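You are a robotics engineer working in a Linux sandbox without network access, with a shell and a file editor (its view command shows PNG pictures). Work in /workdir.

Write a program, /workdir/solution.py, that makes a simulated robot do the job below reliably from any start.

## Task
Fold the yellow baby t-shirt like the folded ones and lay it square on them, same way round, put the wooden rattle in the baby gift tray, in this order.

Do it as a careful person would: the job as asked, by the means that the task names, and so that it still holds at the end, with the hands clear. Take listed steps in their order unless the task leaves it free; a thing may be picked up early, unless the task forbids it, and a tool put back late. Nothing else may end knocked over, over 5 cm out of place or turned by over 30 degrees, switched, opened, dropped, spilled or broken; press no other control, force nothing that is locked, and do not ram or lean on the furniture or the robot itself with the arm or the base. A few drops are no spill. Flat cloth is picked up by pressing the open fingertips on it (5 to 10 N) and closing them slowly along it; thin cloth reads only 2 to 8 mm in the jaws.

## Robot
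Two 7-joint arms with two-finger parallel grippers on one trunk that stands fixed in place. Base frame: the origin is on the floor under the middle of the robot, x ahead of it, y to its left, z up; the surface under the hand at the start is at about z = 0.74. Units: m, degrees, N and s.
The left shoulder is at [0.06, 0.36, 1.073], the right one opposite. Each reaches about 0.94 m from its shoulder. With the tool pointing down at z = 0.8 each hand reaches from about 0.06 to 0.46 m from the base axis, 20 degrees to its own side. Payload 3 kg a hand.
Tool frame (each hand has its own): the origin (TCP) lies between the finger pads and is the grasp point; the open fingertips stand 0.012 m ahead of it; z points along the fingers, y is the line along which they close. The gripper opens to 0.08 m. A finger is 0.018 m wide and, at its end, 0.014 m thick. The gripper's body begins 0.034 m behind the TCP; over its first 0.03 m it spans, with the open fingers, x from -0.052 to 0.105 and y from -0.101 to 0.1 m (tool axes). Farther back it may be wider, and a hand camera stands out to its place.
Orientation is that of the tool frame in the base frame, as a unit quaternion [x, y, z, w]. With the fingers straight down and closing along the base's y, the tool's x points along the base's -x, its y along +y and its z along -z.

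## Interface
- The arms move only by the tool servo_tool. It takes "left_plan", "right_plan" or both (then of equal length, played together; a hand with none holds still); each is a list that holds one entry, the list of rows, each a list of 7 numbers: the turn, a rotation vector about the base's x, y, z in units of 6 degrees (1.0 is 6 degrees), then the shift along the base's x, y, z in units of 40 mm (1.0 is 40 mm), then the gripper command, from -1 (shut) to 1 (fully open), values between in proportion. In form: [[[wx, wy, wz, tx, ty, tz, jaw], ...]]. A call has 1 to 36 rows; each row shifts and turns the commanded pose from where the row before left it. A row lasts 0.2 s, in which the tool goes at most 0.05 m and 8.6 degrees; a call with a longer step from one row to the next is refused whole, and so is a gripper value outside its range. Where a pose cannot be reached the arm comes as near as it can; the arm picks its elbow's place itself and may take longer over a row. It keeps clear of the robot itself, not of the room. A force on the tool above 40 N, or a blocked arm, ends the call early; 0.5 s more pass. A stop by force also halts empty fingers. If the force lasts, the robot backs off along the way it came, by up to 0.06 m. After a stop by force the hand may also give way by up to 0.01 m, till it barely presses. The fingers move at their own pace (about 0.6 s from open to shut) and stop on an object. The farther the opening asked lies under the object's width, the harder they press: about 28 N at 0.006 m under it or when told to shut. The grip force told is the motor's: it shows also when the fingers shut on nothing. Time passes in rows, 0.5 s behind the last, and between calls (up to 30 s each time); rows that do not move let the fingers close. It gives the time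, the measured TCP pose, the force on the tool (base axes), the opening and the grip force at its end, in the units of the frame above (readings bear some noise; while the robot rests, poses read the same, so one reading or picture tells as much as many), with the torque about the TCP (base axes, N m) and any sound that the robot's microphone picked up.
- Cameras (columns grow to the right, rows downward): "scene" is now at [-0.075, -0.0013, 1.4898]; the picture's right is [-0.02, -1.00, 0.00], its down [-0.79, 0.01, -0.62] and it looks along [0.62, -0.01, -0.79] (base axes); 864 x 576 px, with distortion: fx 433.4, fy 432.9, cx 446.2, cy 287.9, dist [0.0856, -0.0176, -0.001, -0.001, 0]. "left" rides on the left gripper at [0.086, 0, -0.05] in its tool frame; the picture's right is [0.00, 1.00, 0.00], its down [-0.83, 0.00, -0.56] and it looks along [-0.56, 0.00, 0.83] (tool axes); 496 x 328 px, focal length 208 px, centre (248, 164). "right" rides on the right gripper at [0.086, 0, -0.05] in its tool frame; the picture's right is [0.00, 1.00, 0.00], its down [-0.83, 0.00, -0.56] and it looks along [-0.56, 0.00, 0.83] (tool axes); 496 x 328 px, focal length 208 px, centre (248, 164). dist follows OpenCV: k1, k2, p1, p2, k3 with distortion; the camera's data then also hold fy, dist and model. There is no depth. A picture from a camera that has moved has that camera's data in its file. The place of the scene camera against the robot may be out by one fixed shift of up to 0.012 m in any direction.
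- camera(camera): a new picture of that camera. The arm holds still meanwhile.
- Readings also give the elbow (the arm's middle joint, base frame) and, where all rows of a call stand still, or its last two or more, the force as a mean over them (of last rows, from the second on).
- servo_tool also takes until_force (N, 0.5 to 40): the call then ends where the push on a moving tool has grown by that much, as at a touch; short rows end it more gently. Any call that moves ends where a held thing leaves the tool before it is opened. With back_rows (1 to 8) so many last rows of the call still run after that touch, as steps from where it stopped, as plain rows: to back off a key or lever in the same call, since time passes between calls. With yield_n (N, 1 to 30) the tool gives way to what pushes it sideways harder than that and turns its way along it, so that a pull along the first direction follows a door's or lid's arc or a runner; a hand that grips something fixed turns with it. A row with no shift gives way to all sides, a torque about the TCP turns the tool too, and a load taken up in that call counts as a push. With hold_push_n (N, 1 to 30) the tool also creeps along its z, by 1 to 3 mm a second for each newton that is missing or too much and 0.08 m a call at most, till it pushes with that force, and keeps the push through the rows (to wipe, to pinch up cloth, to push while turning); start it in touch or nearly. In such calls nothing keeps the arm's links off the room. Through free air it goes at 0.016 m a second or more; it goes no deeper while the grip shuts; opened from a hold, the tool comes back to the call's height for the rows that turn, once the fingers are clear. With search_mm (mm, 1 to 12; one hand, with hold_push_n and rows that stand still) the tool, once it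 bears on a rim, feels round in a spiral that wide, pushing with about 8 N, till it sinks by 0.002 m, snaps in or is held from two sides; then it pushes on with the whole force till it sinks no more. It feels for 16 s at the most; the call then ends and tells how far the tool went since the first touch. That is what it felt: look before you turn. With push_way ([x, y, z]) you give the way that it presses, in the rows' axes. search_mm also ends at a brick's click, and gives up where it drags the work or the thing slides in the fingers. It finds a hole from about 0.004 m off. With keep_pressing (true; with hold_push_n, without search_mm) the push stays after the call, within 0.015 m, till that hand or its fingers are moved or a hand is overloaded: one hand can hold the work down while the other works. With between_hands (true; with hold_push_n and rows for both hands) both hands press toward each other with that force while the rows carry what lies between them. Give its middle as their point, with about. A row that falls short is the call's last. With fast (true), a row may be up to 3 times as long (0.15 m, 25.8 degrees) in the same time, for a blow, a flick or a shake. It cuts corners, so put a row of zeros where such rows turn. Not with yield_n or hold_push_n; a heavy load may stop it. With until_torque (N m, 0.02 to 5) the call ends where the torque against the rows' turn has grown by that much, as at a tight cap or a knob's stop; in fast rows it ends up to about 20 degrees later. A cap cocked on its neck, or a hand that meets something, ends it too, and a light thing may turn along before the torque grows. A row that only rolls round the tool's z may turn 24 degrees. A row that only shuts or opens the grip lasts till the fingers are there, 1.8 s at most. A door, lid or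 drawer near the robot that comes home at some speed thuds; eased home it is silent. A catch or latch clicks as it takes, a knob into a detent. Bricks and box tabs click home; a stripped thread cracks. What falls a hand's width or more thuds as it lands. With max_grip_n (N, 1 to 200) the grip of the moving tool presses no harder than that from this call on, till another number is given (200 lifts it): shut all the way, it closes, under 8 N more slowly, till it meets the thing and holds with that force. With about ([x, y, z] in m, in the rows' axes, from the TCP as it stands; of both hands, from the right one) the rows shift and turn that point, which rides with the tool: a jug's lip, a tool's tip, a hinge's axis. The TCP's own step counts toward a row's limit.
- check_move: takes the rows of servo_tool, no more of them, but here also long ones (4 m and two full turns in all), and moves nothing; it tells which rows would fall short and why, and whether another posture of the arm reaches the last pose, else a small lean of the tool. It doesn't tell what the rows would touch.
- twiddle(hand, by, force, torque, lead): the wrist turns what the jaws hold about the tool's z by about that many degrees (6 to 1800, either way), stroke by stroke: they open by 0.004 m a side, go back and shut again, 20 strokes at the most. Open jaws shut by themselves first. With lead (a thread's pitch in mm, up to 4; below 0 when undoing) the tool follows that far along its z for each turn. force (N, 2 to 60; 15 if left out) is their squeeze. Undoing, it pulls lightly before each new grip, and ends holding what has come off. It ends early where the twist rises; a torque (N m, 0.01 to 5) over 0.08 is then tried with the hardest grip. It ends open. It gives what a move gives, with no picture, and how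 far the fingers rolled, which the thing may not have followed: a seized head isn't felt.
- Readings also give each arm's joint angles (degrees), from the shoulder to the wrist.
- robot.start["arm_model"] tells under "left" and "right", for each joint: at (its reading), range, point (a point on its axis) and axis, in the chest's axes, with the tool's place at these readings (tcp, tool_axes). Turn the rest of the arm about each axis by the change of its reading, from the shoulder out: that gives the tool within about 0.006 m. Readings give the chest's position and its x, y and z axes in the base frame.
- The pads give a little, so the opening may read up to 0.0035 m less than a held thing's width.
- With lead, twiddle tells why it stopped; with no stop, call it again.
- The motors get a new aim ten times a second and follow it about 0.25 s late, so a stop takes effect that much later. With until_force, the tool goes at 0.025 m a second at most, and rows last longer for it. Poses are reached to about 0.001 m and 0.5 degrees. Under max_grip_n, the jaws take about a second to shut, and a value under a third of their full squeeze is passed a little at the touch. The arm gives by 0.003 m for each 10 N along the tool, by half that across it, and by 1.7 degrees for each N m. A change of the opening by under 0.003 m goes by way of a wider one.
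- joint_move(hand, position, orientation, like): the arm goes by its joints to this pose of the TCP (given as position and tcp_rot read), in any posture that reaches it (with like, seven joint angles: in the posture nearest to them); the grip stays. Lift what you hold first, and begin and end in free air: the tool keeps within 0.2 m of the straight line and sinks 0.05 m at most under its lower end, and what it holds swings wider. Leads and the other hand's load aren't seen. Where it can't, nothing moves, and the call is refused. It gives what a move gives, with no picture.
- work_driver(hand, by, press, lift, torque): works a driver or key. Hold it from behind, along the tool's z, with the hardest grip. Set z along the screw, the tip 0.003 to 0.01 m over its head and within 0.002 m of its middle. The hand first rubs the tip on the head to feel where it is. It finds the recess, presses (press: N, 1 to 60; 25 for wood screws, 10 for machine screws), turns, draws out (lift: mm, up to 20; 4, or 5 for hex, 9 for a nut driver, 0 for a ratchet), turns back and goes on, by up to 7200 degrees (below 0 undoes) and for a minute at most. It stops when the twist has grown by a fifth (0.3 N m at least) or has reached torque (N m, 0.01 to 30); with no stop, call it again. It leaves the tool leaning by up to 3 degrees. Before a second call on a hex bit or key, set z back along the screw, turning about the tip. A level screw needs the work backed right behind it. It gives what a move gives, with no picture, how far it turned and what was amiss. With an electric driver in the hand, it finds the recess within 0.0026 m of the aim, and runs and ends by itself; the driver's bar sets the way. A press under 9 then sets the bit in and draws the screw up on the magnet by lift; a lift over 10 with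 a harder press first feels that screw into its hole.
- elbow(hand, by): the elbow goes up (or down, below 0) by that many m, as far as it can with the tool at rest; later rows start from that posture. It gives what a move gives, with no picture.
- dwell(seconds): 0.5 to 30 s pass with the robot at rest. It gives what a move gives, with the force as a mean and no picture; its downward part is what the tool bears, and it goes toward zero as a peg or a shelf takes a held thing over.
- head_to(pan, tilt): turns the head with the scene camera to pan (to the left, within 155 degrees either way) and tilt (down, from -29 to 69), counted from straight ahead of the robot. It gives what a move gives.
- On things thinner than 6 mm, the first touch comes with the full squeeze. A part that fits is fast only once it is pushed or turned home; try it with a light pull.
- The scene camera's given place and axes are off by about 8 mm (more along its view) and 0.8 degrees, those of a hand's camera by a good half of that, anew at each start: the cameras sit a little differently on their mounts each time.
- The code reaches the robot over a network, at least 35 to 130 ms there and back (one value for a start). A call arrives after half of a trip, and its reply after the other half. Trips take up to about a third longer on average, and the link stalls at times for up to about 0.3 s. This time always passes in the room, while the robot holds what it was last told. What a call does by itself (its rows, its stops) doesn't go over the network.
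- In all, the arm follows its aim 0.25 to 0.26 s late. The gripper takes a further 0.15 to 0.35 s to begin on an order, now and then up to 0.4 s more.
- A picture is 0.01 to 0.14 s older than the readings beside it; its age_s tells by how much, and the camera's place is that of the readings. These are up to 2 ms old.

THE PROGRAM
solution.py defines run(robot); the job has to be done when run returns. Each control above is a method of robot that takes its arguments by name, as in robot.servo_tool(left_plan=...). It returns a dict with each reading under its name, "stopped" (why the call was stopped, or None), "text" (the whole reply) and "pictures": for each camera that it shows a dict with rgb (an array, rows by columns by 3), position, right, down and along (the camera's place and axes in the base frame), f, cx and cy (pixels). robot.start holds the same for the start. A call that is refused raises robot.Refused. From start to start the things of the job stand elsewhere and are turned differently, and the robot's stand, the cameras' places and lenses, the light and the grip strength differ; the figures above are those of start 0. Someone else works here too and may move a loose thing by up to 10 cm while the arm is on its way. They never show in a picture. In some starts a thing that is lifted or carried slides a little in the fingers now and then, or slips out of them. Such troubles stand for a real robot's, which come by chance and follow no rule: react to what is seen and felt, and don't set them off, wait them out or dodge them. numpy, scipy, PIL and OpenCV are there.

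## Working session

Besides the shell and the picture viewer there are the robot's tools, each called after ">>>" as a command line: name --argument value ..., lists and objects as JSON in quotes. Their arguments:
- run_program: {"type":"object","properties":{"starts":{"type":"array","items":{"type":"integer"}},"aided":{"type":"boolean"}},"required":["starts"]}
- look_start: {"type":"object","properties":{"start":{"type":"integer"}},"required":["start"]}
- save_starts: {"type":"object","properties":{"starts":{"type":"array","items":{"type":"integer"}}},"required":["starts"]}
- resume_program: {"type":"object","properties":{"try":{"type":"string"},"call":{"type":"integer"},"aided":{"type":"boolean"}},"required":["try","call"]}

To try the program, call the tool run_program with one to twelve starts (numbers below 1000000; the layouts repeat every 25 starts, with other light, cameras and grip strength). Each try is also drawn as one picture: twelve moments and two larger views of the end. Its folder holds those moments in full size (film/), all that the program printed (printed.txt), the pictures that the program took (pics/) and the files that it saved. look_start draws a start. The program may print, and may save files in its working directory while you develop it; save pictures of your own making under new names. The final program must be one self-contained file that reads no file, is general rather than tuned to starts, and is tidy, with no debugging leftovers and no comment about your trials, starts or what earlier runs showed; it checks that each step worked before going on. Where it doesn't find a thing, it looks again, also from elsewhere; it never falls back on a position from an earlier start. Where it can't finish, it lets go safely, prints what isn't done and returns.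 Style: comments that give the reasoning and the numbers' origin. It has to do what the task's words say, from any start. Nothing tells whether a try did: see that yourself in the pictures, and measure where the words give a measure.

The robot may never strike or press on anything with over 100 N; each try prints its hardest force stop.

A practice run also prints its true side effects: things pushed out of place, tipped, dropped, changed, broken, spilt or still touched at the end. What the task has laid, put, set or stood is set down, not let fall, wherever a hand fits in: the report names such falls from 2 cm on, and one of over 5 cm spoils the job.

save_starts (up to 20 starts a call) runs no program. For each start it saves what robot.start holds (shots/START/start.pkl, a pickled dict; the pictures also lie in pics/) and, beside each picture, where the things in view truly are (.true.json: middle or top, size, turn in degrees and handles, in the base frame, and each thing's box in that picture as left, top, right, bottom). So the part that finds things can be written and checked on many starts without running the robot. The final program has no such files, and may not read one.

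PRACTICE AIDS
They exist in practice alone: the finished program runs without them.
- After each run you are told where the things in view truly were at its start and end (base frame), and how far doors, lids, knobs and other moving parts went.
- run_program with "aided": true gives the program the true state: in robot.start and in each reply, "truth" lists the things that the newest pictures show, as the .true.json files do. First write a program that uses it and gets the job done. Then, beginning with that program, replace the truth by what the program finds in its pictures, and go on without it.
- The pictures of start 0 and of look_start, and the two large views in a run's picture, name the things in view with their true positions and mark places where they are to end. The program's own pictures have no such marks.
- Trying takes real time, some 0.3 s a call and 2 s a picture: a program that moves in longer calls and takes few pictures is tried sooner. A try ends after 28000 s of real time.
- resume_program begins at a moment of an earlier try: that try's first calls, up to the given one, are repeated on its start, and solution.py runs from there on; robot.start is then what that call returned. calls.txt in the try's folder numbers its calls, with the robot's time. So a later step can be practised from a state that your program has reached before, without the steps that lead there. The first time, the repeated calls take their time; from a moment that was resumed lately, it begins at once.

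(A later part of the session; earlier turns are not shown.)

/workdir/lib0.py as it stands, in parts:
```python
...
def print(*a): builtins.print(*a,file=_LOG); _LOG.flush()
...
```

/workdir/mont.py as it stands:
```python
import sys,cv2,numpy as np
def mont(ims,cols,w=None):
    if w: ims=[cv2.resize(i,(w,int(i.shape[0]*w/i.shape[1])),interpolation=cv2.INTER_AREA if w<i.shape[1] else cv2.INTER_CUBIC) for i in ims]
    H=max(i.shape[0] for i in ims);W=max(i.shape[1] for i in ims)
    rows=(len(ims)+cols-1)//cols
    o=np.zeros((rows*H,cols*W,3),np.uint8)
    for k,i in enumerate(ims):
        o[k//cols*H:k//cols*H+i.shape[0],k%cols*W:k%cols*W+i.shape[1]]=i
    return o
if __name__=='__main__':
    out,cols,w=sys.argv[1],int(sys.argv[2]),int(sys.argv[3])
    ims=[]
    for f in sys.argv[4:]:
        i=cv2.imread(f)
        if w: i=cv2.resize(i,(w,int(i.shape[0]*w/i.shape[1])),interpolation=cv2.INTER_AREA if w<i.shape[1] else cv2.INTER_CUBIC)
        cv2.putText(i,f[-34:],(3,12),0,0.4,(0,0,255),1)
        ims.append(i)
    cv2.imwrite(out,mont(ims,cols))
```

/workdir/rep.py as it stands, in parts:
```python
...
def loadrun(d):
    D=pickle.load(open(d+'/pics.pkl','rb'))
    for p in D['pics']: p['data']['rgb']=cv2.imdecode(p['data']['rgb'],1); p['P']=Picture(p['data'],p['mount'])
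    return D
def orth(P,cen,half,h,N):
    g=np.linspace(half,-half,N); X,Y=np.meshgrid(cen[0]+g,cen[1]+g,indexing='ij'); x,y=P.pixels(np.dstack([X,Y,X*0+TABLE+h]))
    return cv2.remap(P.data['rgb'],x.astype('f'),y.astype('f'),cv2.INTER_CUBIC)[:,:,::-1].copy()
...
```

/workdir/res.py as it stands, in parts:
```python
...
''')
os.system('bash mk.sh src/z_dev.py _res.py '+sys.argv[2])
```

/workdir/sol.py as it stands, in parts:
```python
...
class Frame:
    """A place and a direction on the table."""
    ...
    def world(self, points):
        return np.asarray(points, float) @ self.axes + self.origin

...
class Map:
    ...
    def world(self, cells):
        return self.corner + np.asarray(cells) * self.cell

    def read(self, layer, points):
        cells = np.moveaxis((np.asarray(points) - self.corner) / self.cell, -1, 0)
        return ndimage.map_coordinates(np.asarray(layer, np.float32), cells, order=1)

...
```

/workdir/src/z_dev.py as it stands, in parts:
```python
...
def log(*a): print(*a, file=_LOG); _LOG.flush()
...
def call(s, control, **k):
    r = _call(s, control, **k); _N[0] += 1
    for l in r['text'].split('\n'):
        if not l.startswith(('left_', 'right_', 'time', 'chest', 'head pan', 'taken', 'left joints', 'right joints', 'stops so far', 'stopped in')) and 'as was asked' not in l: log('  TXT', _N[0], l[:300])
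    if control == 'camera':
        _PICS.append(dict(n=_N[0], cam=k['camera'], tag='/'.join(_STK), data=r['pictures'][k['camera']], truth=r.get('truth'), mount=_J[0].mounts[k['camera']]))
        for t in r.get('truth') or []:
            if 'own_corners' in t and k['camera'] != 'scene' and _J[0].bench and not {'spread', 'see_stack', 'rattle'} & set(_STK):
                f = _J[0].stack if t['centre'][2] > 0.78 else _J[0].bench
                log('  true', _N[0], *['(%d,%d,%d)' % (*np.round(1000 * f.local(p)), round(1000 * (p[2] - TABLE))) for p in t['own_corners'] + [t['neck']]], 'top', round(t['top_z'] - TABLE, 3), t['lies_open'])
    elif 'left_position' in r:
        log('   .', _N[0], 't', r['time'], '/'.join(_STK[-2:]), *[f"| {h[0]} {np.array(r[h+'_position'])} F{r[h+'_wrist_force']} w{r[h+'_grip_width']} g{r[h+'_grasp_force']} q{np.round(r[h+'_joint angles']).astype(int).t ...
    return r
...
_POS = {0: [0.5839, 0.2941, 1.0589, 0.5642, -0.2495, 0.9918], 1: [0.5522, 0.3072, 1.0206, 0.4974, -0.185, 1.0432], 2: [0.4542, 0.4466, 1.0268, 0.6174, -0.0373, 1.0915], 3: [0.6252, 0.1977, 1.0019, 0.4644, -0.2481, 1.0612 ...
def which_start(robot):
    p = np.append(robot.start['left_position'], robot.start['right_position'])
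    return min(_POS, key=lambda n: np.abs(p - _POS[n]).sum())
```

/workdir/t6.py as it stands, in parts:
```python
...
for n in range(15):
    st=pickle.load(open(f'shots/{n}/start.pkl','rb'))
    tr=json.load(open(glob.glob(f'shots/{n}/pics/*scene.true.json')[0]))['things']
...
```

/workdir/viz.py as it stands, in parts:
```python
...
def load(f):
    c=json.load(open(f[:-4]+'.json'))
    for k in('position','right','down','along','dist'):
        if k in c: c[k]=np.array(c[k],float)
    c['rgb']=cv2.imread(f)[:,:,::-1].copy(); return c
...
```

View /workdir/v/c.jpg

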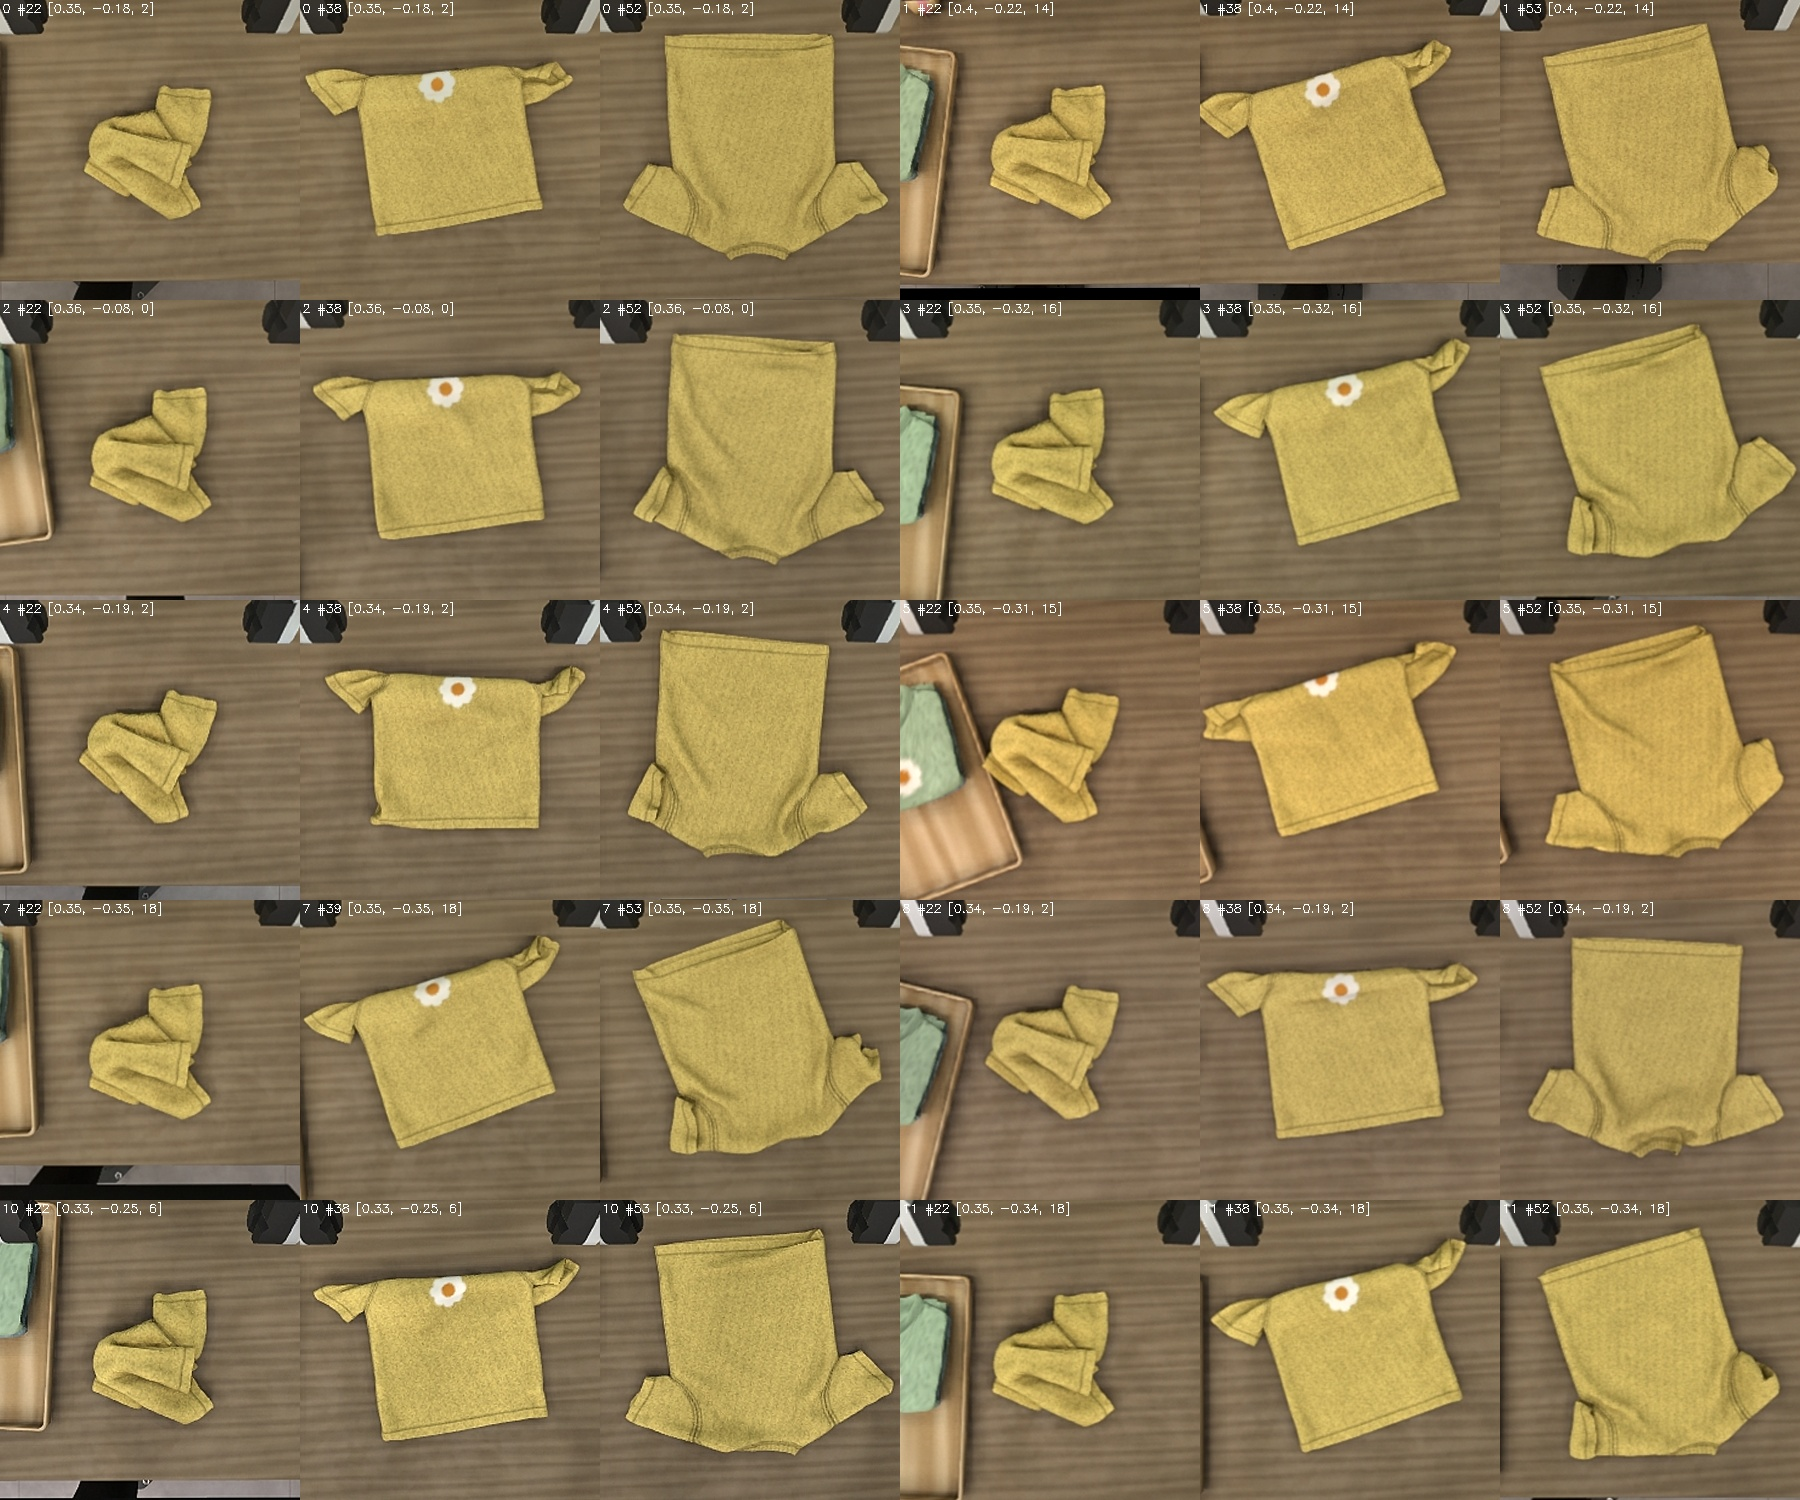

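```bash
cd /workdir && for s in 1 11 8; do echo == $s; grep "fold_side" runs/036_start$s/log.txt | sed 's/ q\[.*//' | grep -v pinch | cut -c1-150;  grep "pinched" runs/036_start$s/log.txt | cut -c1-100; done; ls shots
```

```text
== 1
> 58 fold_side right F(0.402,-0.227,15.1)
  sleeve short 58 -1 fold_side
   . 64 t 122.4 fold_side | r [ 0.481 -0.167  0.764] F[0.4, -1.1, 3.4] w0.0052 g13.5
   . 65 t 126.4 fold_side | r [ 0.469 -0.126  0.878] F[1.8, 0.3, -0.1] w0.0119 g0.4
> 67 fold_side left F(0.384,-0.197,10.7)
   . 72 t 142.2 fold_side | r [ 0.489 -0.221  0.766] F[0.1, -1.3, -0.1] w0.0035 g10.3
   . 73 t 149.4 fold_side | r [ 0.493 -0.268  0.882] F[0.3, 0.0, -0.7] w0.0124 g0.1
  pinched 31 ('l', 0.7549, 0.0042, 9.3) ('r', 0.7549, 0.0043, 9.2)
  pinched 44 ('l', 0.7548, 0.0041, 13.9) ('r', 0.7543, 0.0031, 19.1)
  pinched 63 ('r', 0.7567, 0.0052, 14.2)
  pinched 71 ('r', 0.7541, 0.0061, 5.5)
  pinched 80 ('l', 0.7554, 0.0038, 8.0) ('r', 0.7554, 0.0027, 15.3)
  pinched 98 ('l', 0.7583, 0.0049, 29.3) ('r', 0.7558, 0.0018, 11.8)
== 11
> 52 fold_side right F(0.342,-0.331,16.6)
  sleeve short 52 -1 fold_side
   . 58 t 117.1 fold_side | r [ 0.417 -0.29   0.765] F[0.6, -1.3, 2.1] w0.0058 g12.9
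   . 59 t 120.5 fold_side | r [ 0.401 -0.257  0.879] F[-0.5, -0.4, 0.1] w0.0119 g0.0
> 61 fold_side left F(0.337,-0.318,15.2)
  sleeve short 61 1 fold_side
   . 67 t 138.1 fold_side | r [ 0.418 -0.312  0.77 ] F[-0.4, -0.5, 1.1] w0.0042 g13.7
   . 68 t 141.3 fold_side | r [ 0.428 -0.346  0.879] F[1.7, -0.4, -1.7] w0.0121 g0.1
  pinched 31 ('l', 0.7554, 0.0035, 17.7) ('r', 0.7552, 0.0042, 9.1)
  pinched 43 ('l', 0.7547, 0.0047, 8.8) ('r', 0.7544, 0.0035, 5.3)
  pinched 57 ('r', 0.7561, 0.0062, 11.9)
  pinched 66 ('r', 0.7557, 0.0041, 13.9)
  pinched 75 ('l', 0.7554, 0.0023, 9.9) ('r', 0.7555, 0.0026, 9.2)
  pinched 93 ('l', 0.761, 0.0073, 17.0) ('r', 0.7555, 0.0027, 12.5)
== 8
> 52 fold_side right F(0.341,-0.172,-2.4)
   . 57 t 106.0 fold_side | r [ 0.432 -0.148  0.764] F[-0.5, -0.5, 0.8] w0.0039 g7.2
   . 58 t 109.5 fold_side | r [ 0.43  -0.105  0.881] F[0.0, 0.3, 0.4] w0.0121 g0.0
> 60 fold_side left F(0.343,-0.172,-0.3)
   . 65 t 123.9 fold_side | r [ 0.433 -0.192  0.768] F[0.0, 0.4, 0.8] w0.0039 g7.6
   . 66 t 127.4 fold_side | r [ 0.429 -0.227  0.878] F[-0.2, 0.2, -0.8] w0.0108 g0.1
  pinched 31 ('l', 0.7552, 0.004, 12.7) ('r', 0.7554, 0.0046, 4.6)
  pinched 43 ('l', 0.7546, 0.0052, 8.4) ('r', 0.7544, 0.002, 7.8)
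  pinched 56 ('r', 0.754, 0.0044, 7.7)
  pinched 64 ('r', 0.7543, 0.0038, 7.9)
  pinched 73 ('l', 0.7571, 0.0063, 5.3) ('r', 0.7558, 0.0041, 9.3)
  pinched 91 ('l', 0.7606, 0.0061, 21.5) ('r', 0.7585, 0.0059, 16.5)
0
1
10
11
12
13
14
2
3
4
5
6
7
8
9
```

>>> save_starts --starts '[25,26,27,28,29,30,31,32,33,34,35,36,37,38,39]'

```text
shots/25: start.pkl, pics/000_scene.true.json, pics/000_right.true.json, pics/000_left.true.json
shots/26: start.pkl, pics/000_scene.true.json, pics/000_right.true.json, pics/000_left.true.json
shots/27: start.pkl, pics/000_scene.true.json, pics/000_right.true.json, pics/000_left.true.json
shots/28: start.pkl, pics/000_scene.true.json, pics/000_right.true.json, pics/000_left.true.json
shots/29: start.pkl, pics/000_scene.true.json, pics/000_right.true.json, pics/000_left.true.json
shots/30: start.pkl, pics/000_scene.true.json, pics/000_right.true.json, pics/000_left.true.json
shots/31: start.pkl, pics/000_scene.true.json, pics/000_right.true.json, pics/000_left.true.json
shots/32: start.pkl, pics/000_scene.true.json, pics/000_right.true.json, pics/000_left.true.json
shots/33: start.pkl, pics/000_scene.true.json, pics/000_right.true.json, pics/000_left.true.json
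shots/34: start.pkl, pics/000_scene.true.json, pics/000_right.true.json, pics/000_left.true.json
shots/35: start.pkl, pics/000_scene.true.json, pics/000_right.true.json, pics/000_left.true.json
shots/36: start.pkl, pics/000_scene.true.json, pics/000_right.true.json, pics/000_left.true.json
shots/37: start.pkl, pics/000_scene.true.json, pics/000_right.true.json, pics/000_left.true.json
shots/38: start.pkl, pics/000_scene.true.json, pics/000_right.true.json, pics/000_left.true.json
shots/39: start.pkl, pics/000_scene.true.json, pics/000_right.true.json, pics/000_left.true.json
```

```bash
cd /workdir && cat > ids.py <<'E'
import pickle,glob,numpy as np,re
P={}
for d in sorted(glob.glob('shots/*'),key=lambda d:int(d[6:])):
    s=pickle.load(open(d+'/start.pkl','rb')); p=s['pictures']['scene']
    P[int(d[6:])]=[round(float(x),4) for x in list(s['left_position'])+list(s['right_position'])+[p['f']/1000,p['cx']/1000,p['cy']/1000]]
z=open('src/z_dev.py').read(); z=z[:z.index('_POS = ')]+'_POS = %r\n'%P+'''def which_start(robot):
    c = robot.start['pictures']['scene']
    p = np.concatenate([robot.start['left_position'], robot.start['right_position'], [c['f'] / 1000, c['cx'] / 1000, c['cy'] / 1000]])
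    return min(_POS, key=lambda n: np.abs(p - _POS[n]).sum())
'''
open('src/z_dev.py','w').write(z)
for n in (0,25,1,26): print(n,P[n])
E
python3 ids.py; cat shots/25/pics/000_scene.true.json | python3 -c "
import json,sys
d=json.load(sys.stdin)
for t in (d if isinstance(d,list) else d.get('things',d)):
    if 'shirt' in str(t.get('name','')) or 'rattle' in str(t.get('name','')): print(t)"
```

```text
0 [0.5839, 0.2941, 1.0589, 0.5642, -0.2495, 0.9918, 0.4334, 0.4462, 0.2879]
25 [0.5777, 0.3156, 1.0313, 0.5026, -0.2149, 1.0341, 0.4063, 0.4462, 0.2879]
1 [0.5522, 0.3072, 1.0206, 0.4974, -0.185, 1.0432, 0.384, 0.4462, 0.2879]
26 [0.6359, 0.2856, 1.0627, 0.575, -0.2626, 1.0658, 0.3299, 0.4462, 0.2879]
{'name': 'yellow baby t-shirt', 'centre': [0.489, -0.143, 0.761], 'corners': [[0.578, -0.236, 0.744], [0.529, -0.071, 0.767], [0.455, -0.043, 0.75], [0.402, -0.218, 0.754]], 'top_z': 0.802, 'own_corners': [[0.415, -0.211, 0.742], [0.467, -0.204, 0.761], [0.567, -0.237, 0.743], [0.467, -0.045, 0.741]], 'lies_open': 0.26, 'neck': [0.569, -0.186, 0.748], 'box': [471, 271, 555, 347]}
{'name': 'wooden rattle', 'centre': [0.734, 0.141, 0.76], 'size': [0.108, 0.04, 0.04], 'yaw': -70.0, 'tilt': 0, 'foot_top_z': [0.74, 0.78], 'box': [382, 215, 422, 236]}
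{'name': 'folded baby t-shirt', 'centre': [0.537, 0.195, 0.775], 'size': [0.163, 0.178, 0.02], 'yaw': -90.0, 'tilt': 0, 'foot_top_z': [0.765, 0.785], 'box': [335, 250, 406, 308]}
{'name': 'folded baby t-shirt', 'centre': [0.537, 0.194, 0.755], 'size': [0.163, 0.178, 0.02], 'yaw': -91.0, 'tilt': 0, 'foot_top_z': [0.743, 0.767], 'box': [335, 268, 406, 314]}
```

```bash
cd /workdir && for s in 0 8 3 1 5 7 11; do echo == $s; grep -E "true (38|39|52|53) " runs/036_start$s/log.txt; done; cat > t11.py <<'E'
from rep import *
ims=[];N=330
for s in (0,3,1,5,7,11):
    D=loadrun('runs/036_start%d'%s); b=Frame(*D['job']['bench'])
    for p in D['pics']:
        if p['cam']=='right' and 37<=p['n']<=54:
            t=[t for t in p['truth'] if 'own_corners' in t][0]
            c=b.world([0.29,-0.16]) if p['n']<45 else b.world([0.1,-0.15])
            im=orth(p['P'],c,0.075,0.008,N)
            im=np.clip((im*(130/np.median(im[...,1]))-40)*1.2,0,255).astype(np.uint8)
            for k in t['own_corners']:
                a=(c+0.075-k[:2])/0.15*(N-1); cv2.circle(im,(int(a[1]),int(a[0])),3,(0,0,255),-1)
            cv2.putText(im,'%s #%d'%(s,p['n']),(2,12),0,0.4,(255,255,255),1); ims.append(im)
cv2.imwrite('v/c.jpg',mont(ims[::2]+ims[1::2],6))
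E
python3 t11.py
```

```text
== 0
  true 38 (70,116,7) (107,-142,9) (292,-184,2) (316,205,1) (244,16,2) top 0.025 0.72
  true 52 (345,124,11) (341,-131,9) (77,-202,11) (80,191,7) (5,-8,2) top 0.02 0.99
== 8
  true 38 (70,122,2) (102,-134,10) (295,-182,1) (309,210,5) (244,15,2) top 0.026 0.72
  true 52 (345,123,10) (327,-137,9) (55,-189,1) (73,190,12) (15,-2,2) top 0.027 0.93
== 3
  true 38 (85,121,2) (85,-140,9) (290,-212,1) (315,175,1) (243,-9,2) top 0.029 0.71
  true 52 (341,129,9) (330,-121,16) (69,-199,4) (51,137,20) (18,-6,3) top 0.025 0.94
== 1
  true 38 (69,124,2) (97,-131,11) (298,-184,1) (315,202,1) (238,14,2) top 0.027 0.72
  true 53 (341,126,10) (333,-130,9) (94,-165,1) (73,195,3) (2,-5,2) top 0.027 0.97
== 5
  true 38 (102,139,2) (106,-112,8) (296,-186,1) (272,206,5) (218,4,2) top 0.026 0.68
  true 52 (339,116,11) (326,-123,14) (83,-149,2) (70,187,8) (5,-15,3) top 0.024 0.95
== 7
  true 39 (80,118,2) (90,-137,6) (288,-206,1) (307,185,1) (234,-2,1) top 0.03 0.69
  true 53 (336,132,11) (328,-106,12) (91,-179,2) (47,133,20) (18,-10,3) top 0.027 0.91
== 11
  true 38 (78,123,2) (81,-135,11) (291,-205,1) (314,181,1) (245,-6,2) top 0.029 0.71
  true 52 (335,134,9) (332,-126,7) (93,-154,2) (52,141,21) (4,2,2) top 0.037 0.9
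```

View /workdir/v/c.jpg

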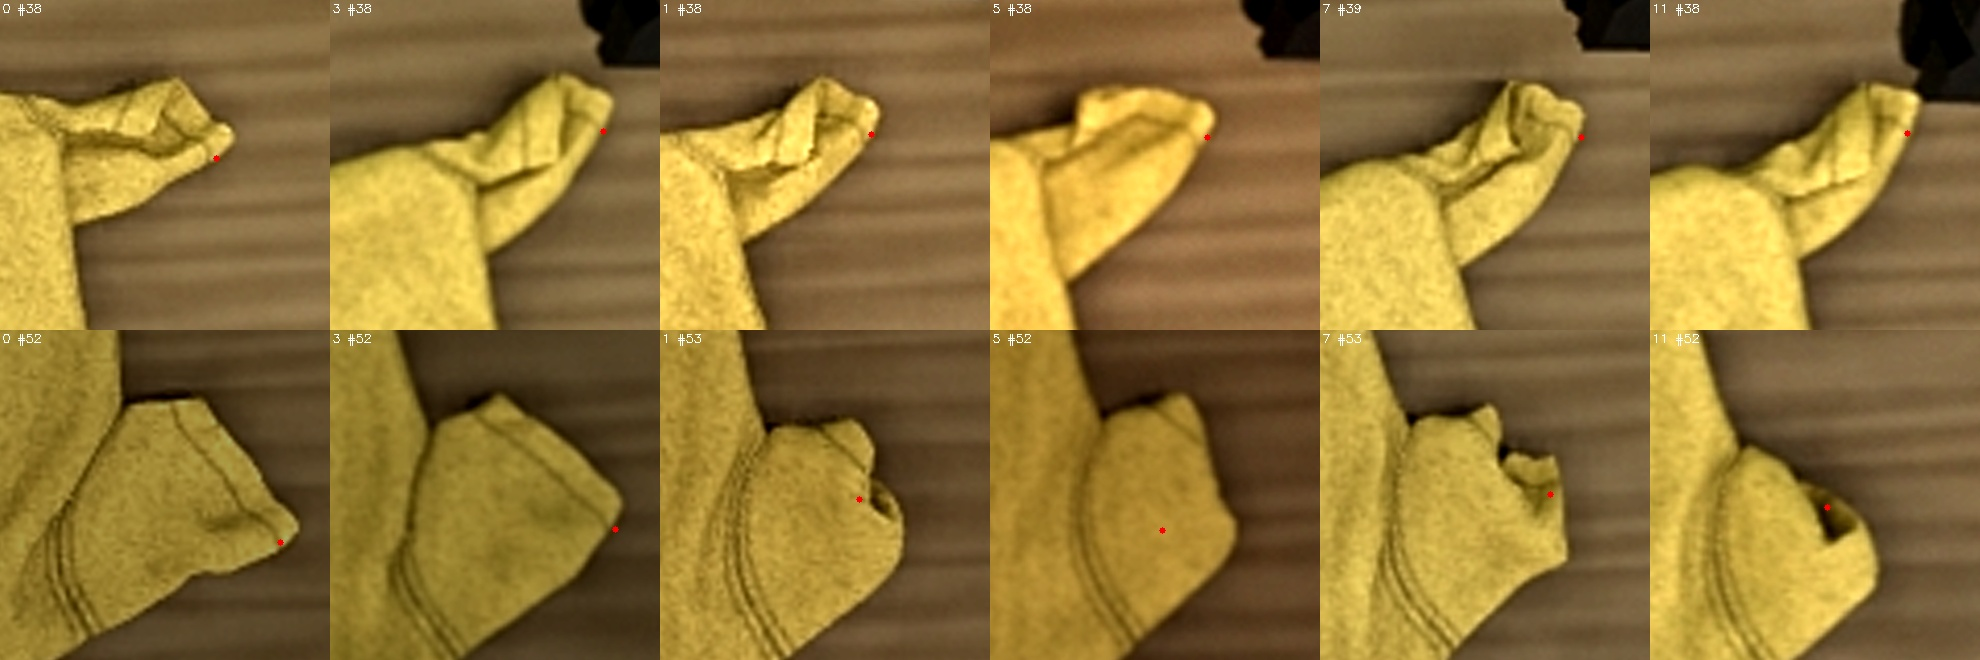

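```bash
cd /workdir && grep -E "fold_up|TXT|TROUB" runs/036_start10/log.txt | tail -12 | cut -c1-330; echo; grep -E "fold_up|TXT|TROUB" runs/036_start2/log.txt | tail -12| cut -c1-330; echo;  grep -E "fold_up|true" runs/036_start8/log.txt | tail -11| cut -c1-260; python3 -c "
import pickle
s=pickle.load(open('shots/0/start.pkl','rb'));print(s['arm_model']['right']); print([k for k in s])"
```

```text
   . 73 t 144.5 fold_up/pinch | l [ 0.665 -0.168  0.763] F[0.3, -0.9, 0.7] w0.0393 g0.2 q[24, 70, 24, 62, -8, 40, -48] | r [ 0.651 -0.3    0.763] F[0.9, 0.8, 0.5] w0.0402 g0.1 q[124, -73, -115, 108, -68, 58, -56]
   . 74 t 149.4 fold_up/pinch | l [ 0.665 -0.171  0.758] F[-1.6, 0.7, 9.1] w0.004 g8.0 q[24, 71, 25, 60, -8, 40, -49] | r [ 0.651 -0.299  0.756] F[-1.8, 0.3, 8.6] w0.0029 g7.6 q[124, -74, -116, 107, -69, 57, -56]
   . 75 t 150.3 fold_up | l [ 0.634 -0.169  0.784] F[1.3, 0.0, -0.4] w0.0041 g6.8 q[23, 61, 24, 76, -9, 32, -44] | r [ 0.646 -0.302  0.787] F[0.6, -0.1, -1.1] w0.0029 g8.0 q[120, -71, -113, 112, -69, 55, -55]
   . 76 t 153.9 fold_up | l [ 0.347 -0.184  0.771] F[1.3, 1.2, 1.5] w0.0041 g7.4 q[43, 40, 16, 122, -11, 2, -20] | r [ 0.36  -0.319  0.77 ] F[-0.7, 0.2, 0.2] w0.0029 g7.1 q[87, -56, -115, 161, -92, 42, -38]
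   . 77 t 155.3 fold_up | l [ 0.348 -0.184  0.771] F[-1.0, -0.5, 1.0] w0.0198 g0.1 q[43, 40, 16, 122, -11, 2, -20] | r [ 0.36  -0.319  0.77 ] F[-0.4, 0.2, -0.7] w0.0198 g0.1 q[87, -56, -115, 161, -92, 42, -38]
  TXT 78 right hand out of reach, approached as far as the arm can: row 3 (row 3: the arm would meet the robot's body; short by 0.011 m and 0.0 degrees)
   . 78 t 157.5 fold_up | l [ 0.316 -0.188  0.777] F[0.8, 0.4, -0.2] w0.0198 g0.1 q[47, 37, 15, 125, -10, 1, -17] | r [ 0.34  -0.322  0.774] F[0.1, 0.9, 0.0] w0.0197 g0.0 q[114, -24, -135, 165, -76, 8, -42]
  TXT 79 right hand out of reach, approached as far as the arm can: row 1 (row 1: the arm would meet the robot's body; short by 0.032 m and 1.0 degrees)
   . 79 t 158.3 fold_up | l [ 0.318 -0.184  0.807] F[0.1, -0.5, 0.3] w0.0198 g0.1 q[44, 33, 18, 126, -10, 5, -17] | r [ 0.34  -0.322  0.774] F[0.6, -0.1, 0.9] w0.0197 g0.0 q[114, -24, -135, 165, -76, 8, -42]
TROUBLE 79 fold_up the left hand has not got to its goal
  TXT 81 right hand out of reach, approached as far as the arm can: row 1 (row 1: the arm would meet the robot's body; short by 0.031 m and 0.0 degrees)
TROUBLE 81  the left hand has not got to its goal

> 76 fold_up F(0.366,-0.052,-4.0)
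   . 77 t 157.2 fold_up/pinch | l [0.671 0.104 0.923] F[0.2, -0.6, -0.3] w0.041 g0.0 q[26, 29, -8, 102, 32, 52, -96] | r [ 0.666 -0.254  0.925] F[0.7, -0.4, 0.8] w0.0396 g0.0 q[6, 22, 1, 112, 20, 48, -93]
   . 78 t 160.4 fold_up/pinch | l [ 0.702 -0.017  0.862] F[-0.2, 0.3, 0.0] w0.041 g0.0 q[30, 47, -5, 81, 31, 51, -86] | r [ 0.695 -0.134  0.86 ] F[-0.5, 0.0, 0.6] w0.0396 g0.1 q[15, 36, 2, 100, 20, 43, -83]
   . 79 t 162.8 fold_up/pinch | l [ 0.701 -0.02   0.776] F[1.0, 0.5, -1.0] w0.041 g0.0 q[21, 56, 9, 79, 19, 42, -82] | r [ 0.695 -0.133  0.777] F[0.4, -0.2, 0.6] w0.0396 g0.2 q[14, 46, 4, 98, 21, 36, -85]
   . 80 t 164.2 fold_up/pinch | l [ 0.702 -0.018  0.763] F[0.8, -0.6, 0.5] w0.041 g0.1 q[20, 58, 9, 78, 19, 41, -82] | r [ 0.696 -0.133  0.763] F[0.0, -0.3, 0.4] w0.0396 g0.2 q[14, 47, 4, 96, 21, 36, -86]
  TXT 81 the right forearm leant on something, up to 14 N
   . 81 t 168.7 fold_up/pinch | l [ 0.704 -0.02   0.757] F[0.2, 0.7, 6.5] w0.0054 g8.0 q[20, 59, 10, 76, 19, 41, -83] | r [ 0.698 -0.131  0.756] F[0.7, -0.5, 9.4] w0.0036 g7.1 q[14, 49, 4, 96, 20, 35, -86]
  TXT 82 the left forearm leant on something, up to 14 N
   . 82 t 169.7 fold_up | l [ 0.683 -0.017  0.786] F[0.3, -1.0, -0.9] w0.0049 g5.3 q[20, 52, 10, 87, 19, 36, -83] | r [ 0.675 -0.131  0.784] F[-0.1, 1.0, -1.4] w0.0035 g6.6 q[14, 41, 5, 105, 21, 30, -86]
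  TXT 83 the left forearm leant on something, up to 7 N
   . 83 t 172.4 fold_up | l [ 0.513 -0.004  0.843] F[-0.3, -1.0, 0.0] w0.0049 g5.6 q[20, 25, 18, 127, 26, 20, -82] | r [ 0.506 -0.122  0.842] F[-0.3, 0.6, -0.3] w0.0035 g6.7 q[14, 16, 13, 140, 30, 19, -86]
TROUBLE 83 fold_up stopped in row 11 (left hand): the arm was blocked (arm near the other arm); the commanded pose is now the measured one

   . 71 t 136.6 fold_up/pinch | l [ 0.677 -0.117  0.775] F[1.0, -0.1, 0.7] w0.0397 g0.0 q[25, 62, 15, 70, 13, 40, -68] | r [ 0.671 -0.235  0.776] F[-0.6, -0.3, 0.1] w0.0411 g0.0 q[28, 42, -19, 106, 42, 41, -109]
   . 72 t 138.2 fold_up/pinch | l [ 0.677 -0.119  0.762] F[0.6, 1.1, -1.0] w0.0397 g0.0 q[25, 64, 15, 69, 12, 39, -69] | r [ 0.671 -0.233  0.763] F[0.0, 0.6, 0.2] w0.0411 g0.2 q[28, 44, -18, 105, 42, 40, -110]
   . 73 t 143.5 fold_up/pinch | l [ 0.677 -0.123  0.757] F[-0.6, 1.2, 9.0] w0.0063 g5.3 q[25, 66, 15, 68, 12, 39, -69] | r [ 0.672 -0.232  0.756] F[0.3, -1.2, 7.9] w0.0041 g9.3 q[27, 45, -18, 105, 42, 40, -110]
   . 74 t 145.5 fold_up | l [ 0.657 -0.117  0.785] F[0.1, -0.2, 0.9] w0.0043 g9.2 q[24, 57, 15, 81, 12, 32, -69] | r [ 0.655 -0.233  0.785] F[-0.3, 0.4, -0.4] w0.0033 g7.0 q[29, 38, -18, 112, 42, 36, -111]
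   . 75 t 149.8 fold_up | l [ 0.362 -0.114  0.771] F[0.3, -1.1, 1.7] w0.0047 g7.7 q[31, 36, 26, 132, 19, -3, -60] | r [ 0.36  -0.233  0.77 ] F[0.1, 1.4, 0.5] w0.0032 g6.9 q[37, 15, -6, 158, 85, 12, -142]
   . 76 t 155.6 fold_up | l [ 0.362 -0.114  0.771] F[-0.4, 0.8, 0.5] w0.0203 g0.1 q[31, 36, 26, 132, 19, -3, -60] | r [ 0.36  -0.233  0.77 ] F[-0.2, -0.9, -0.1] w0.0202 g0.1 q[37, 15, -6, 158, 85, 12, -142]
   . 77 t 156.8 fold_up | l [ 0.33  -0.112  0.777] F[-0.1, 0.5, 0.0] w0.0203 g0.0 q[33, 34, 27, 136, 20, -5, -58] | r [ 0.33  -0.233  0.777] F[-0.4, -0.6, -0.3] w0.0202 g0.1 q[39, 12, -3, 162, 94, 10, -147]
   . 78 t 158.9 fold_up | l [ 0.341 -0.094  0.901] F[0.1, -0.5, -0.8] w0.0203 g0.0 q[40, 10, 18, 139, 19, 18, -50] | r [ 0.338 -0.254  0.9  ] F[-1.1, -0.3, 0.1] w0.0202 g0.1 q[-6, -28, 33, 173, 40, 34, -98]
  true 85 (-1,55,24) (4,-31,24) (38,40,11) (46,-45,13) (-18,2,2) top 0.044 0.25
  true 100 (71,38,50) (51,-44,49) (42,38,61) (33,-47,62) (91,-11,45) top 0.081 0.27
  true 108 (71,38,50) (51,-44,49) (42,38,61) (33,-47,62) (91,-11,45) top 0.081 0.27
{'at': [7.12, 0.35, 5.27, 130.66, -0.05, 48.99, 12.44], 'range': [[-164.0, 164.0], [-99.0, 99.0], [-164.0, 164.0], [6.0, 174.0], [-164.0, 164.0], [-33.0, 179.0], [-209.0, 119.0]], 'point': [[0.06, -0.36, 0.0], [0.06, -0.36, 0.0], [0.0619, -0.3598, 0.316], [0.1425, -0.3421, 0.3155], [0.4784, -0.2682, 0.1258], [0.4784, -0.2682, 0.1258], [0.5643, -0.2492, 0.0188]], 'axis': [[0.0, 0.0, 1.0], [-0.1239, 0.9923, 0.0], [0.0061, 0.0008, 1.0], [-0.2146, 0.9767, 0.0006], [0.7369, 0.1623, -0.6562], [-0.2151, 0.9766, -0.0001], [0.0, -0.0001, -1.0]], 'slides': [False, False, False, False, False, False, False], 'tcp': [0.5643, -0.2493, -0.0812], 'tool_axes': [[-1.0, 0.0003, 0.0], [0.0003, 1.0, -0.0001], [0.0, -0.0001, -1.0]]}
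['stopped', 'text', 'time', 'left_position', 'left_tcp_rot', 'left_wrist_force', 'left_ft_torque', 'left_grip_width', 'left_grasp_force', 'left_joint angles', 'left_elbow', 'right_position', 'right_tcp_rot', 'right_wrist_force', 'right_ft_torque', 'right_grip_width', 'right_grasp_force', 'right_joint angles', 'right_elbow', 'chest position', 'chest axes', 'head pan, tilt', 'pictures', 'arm_model']
```

```bash
cd /workdir && cat > fk.py <<'E'
import pickle,re,glob,numpy as np,sys
from scipy.spatial.transform import Rotation as R
M=pickle.load(open('shots/0/start.pkl','rb'))['arm_model']
def fk(h,q):
    m=M[h]; P=np.array(m['point']+[m['tcp']]); A=np.array(m['axis']+m['tool_axes'])
    for i in range(7):
        r=R.from_rotvec(A[i]*(q[i]-m['at'][i]),degrees=True); P[i+1:]=r.apply(P[i+1:]-P[i])+P[i]; A[i+1:]=r.apply(A[i+1:])
    return P+[0,0,1.073],A
if __name__=='__main__':
  np.set_printoptions(precision=3,suppress=True,linewidth=200)
  out=[]
  for f in glob.glob('runs/*/log.txt'):
    L=open(f).read().split('\n')
    for i,l in enumerate(L):
        q=re.findall(r' q(\[.*?\])',l)
        if len(q)==2:
            (a,A),(b,B)=fk('left',eval(q[0])),fk('right',eval(q[1]))
            d=np.linalg.norm(a[5]-b[5]); hit=any(k in L[i-1] for k in('leant','other arm'))
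            out.append((d,np.linalg.norm(a[6]-b[6]),f[5:-8],l.split()[1],l.split()[4],(a[5]-b[5]),hit,L[i-1][8:90] if hit else ''))
  out.sort(key=lambda o:o[0]); seen=set()
  for o in out:
    if ((o[2],o[4][:5],o[6]) not in seen) and (o[0]<0.262 or o[6]): print('%.3f %.3f'%o[:2],*o[2:]); seen.add((o[2],o[4][:5],o[6]))
E
python3 fk.py
```

```text
0.211 0.206 036_start8 104 | [0.065 0.2   0.021] False 
0.212 0.178 036_start4 75 fold_up [-0.022  0.207 -0.038] False 
0.212 0.211 029_start8 45 | [-0.045  0.205 -0.028] False 
0.218 0.180 036_start8 77 fold_up [-0.02   0.213 -0.042] False 
0.220 0.163 036_start5 91 carry/pinch [-0.051  0.208 -0.048] False 
0.229 0.204 029_start8 44 pinch [-0.013  0.226 -0.028] False 
0.229 0.204 023_start6 31 spread/pinch [-0.12   0.195  0.002] False 
0.232 0.217 025_start6 30 spread/pinch [-0.134  0.189 -0.008] False 
0.234 0.180 036_start0 77 fold_up [-0.012  0.23  -0.039] False 
0.237 0.179 036_start3 100 carry [0.07  0.214 0.075] False 
0.238 0.184 023_start0 75 fold_up/pinch [-0.008  0.237 -0.017] False 
0.238 0.170 036_start11 93 carry/pinch [-0.023  0.231 -0.052] False 
0.241 0.181 036_start4 95 carry [-0.015  0.24  -0.018] False 
0.243 0.202 025_start2 105 carry/pinch [-0.018  0.243 -0.002] False 
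0.244 0.164 036_start1 97 carry/pinch [-0.036  0.24  -0.02 ] False 
0.244 0.172 032_start0 94 pinch [-0.074  0.225 -0.06 ] False 
0.246 0.177 036_start11 77 fold_up [-0.061  0.231 -0.059] False 
0.246 0.209 026_start8 106 carry [0.067 0.236 0.024] False 
0.247 0.168 036_start3 78 fold_up/pinch [-0.041  0.241 -0.04 ] False 
0.249 0.176 026_start11 90 fold_up [-0.056  0.235 -0.059] False 
0.250 0.178 036_start1 82 fold_up [-0.038  0.241 -0.054] False 
0.250 0.177 036_start0 96 carry [0.003 0.242 0.062] False 
0.251 0.170 036_start8 95 carry [0.061 0.243 0.016] False 
0.252 0.180 031_start5 80 turn_over/pinch [-0.006  0.246 -0.053] False 
0.254 0.187 030_start0 77 fold_up/pinch [ 0.022  0.253 -0.009] False 
0.254 0.170 036_start7 89 fold_up/pinch [-0.056  0.242 -0.054] False 
0.254 0.176 030_start7 76 fold_up/pinch [-0.04   0.248 -0.034] False 
0.255 0.190 025_start7 90 fold_up [-0.048  0.244 -0.056] False 
0.255 0.175 036_start2 87 | [0.016 0.255 0.005] False 
0.255 0.166 023_start6 79 | [ 0.041  0.251 -0.026] False 
0.256 0.229 025_start5 105 carry [-0.093  0.238 -0.009] False 
0.256 0.199 036_start3 109 | [0.021 0.256 0.002] False 
0.257 0.174 036_start2 79 fold_up/pinch [0.017 0.256 0.001] False 
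0.259 0.195 025_start1 87 carry/pinch [-0.063  0.245 -0.052] False 
0.259 0.177 036_start2 81 fold_up/pinch [0.021 0.258 0.006] True  the right forearm leant on something, up to 14 N
0.260 0.169 023_start6 83 | [ 0.047  0.25  -0.051] True  left hand out of reach, approached as far as the arm can: row 3 (row 3: the arm w
0.260 0.178 034_start0 103 carry [ 0.022  0.259 -0.004] False 
0.262 0.209 026_start7 31 spread/pinch [-0.101  0.241 -0.016] False 
0.262 0.209 029_start7 31 spread/pinch [-0.101  0.241 -0.016] False 
0.262 0.209 025_start7 31 spread/pinch [-0.101  0.241 -0.016] False 
0.262 0.184 036_start2 84 | [ 0.013  0.262 -0.006] True 83 fold_up stopped in row 11 (left hand): the arm was blocked (arm near the other 
0.262 0.172 023_start6 78 fold_up [ 0.05   0.256 -0.026] True  left hand out of reach, approached as far as the arm can: row 12 (row 12: the arm
0.341 0.167 023_start0 76 fold_up [-0.013  0.341  0.004] True  left hand out of reach, approached as far as the arm can: row 16 (row 16: the arm
0.344 0.278 023_start7 47 lay_out [-0.006  0.344 -0.002] True  left hand out of reach, approached as far as the arm can: row 2 (row 2: the arm w
```

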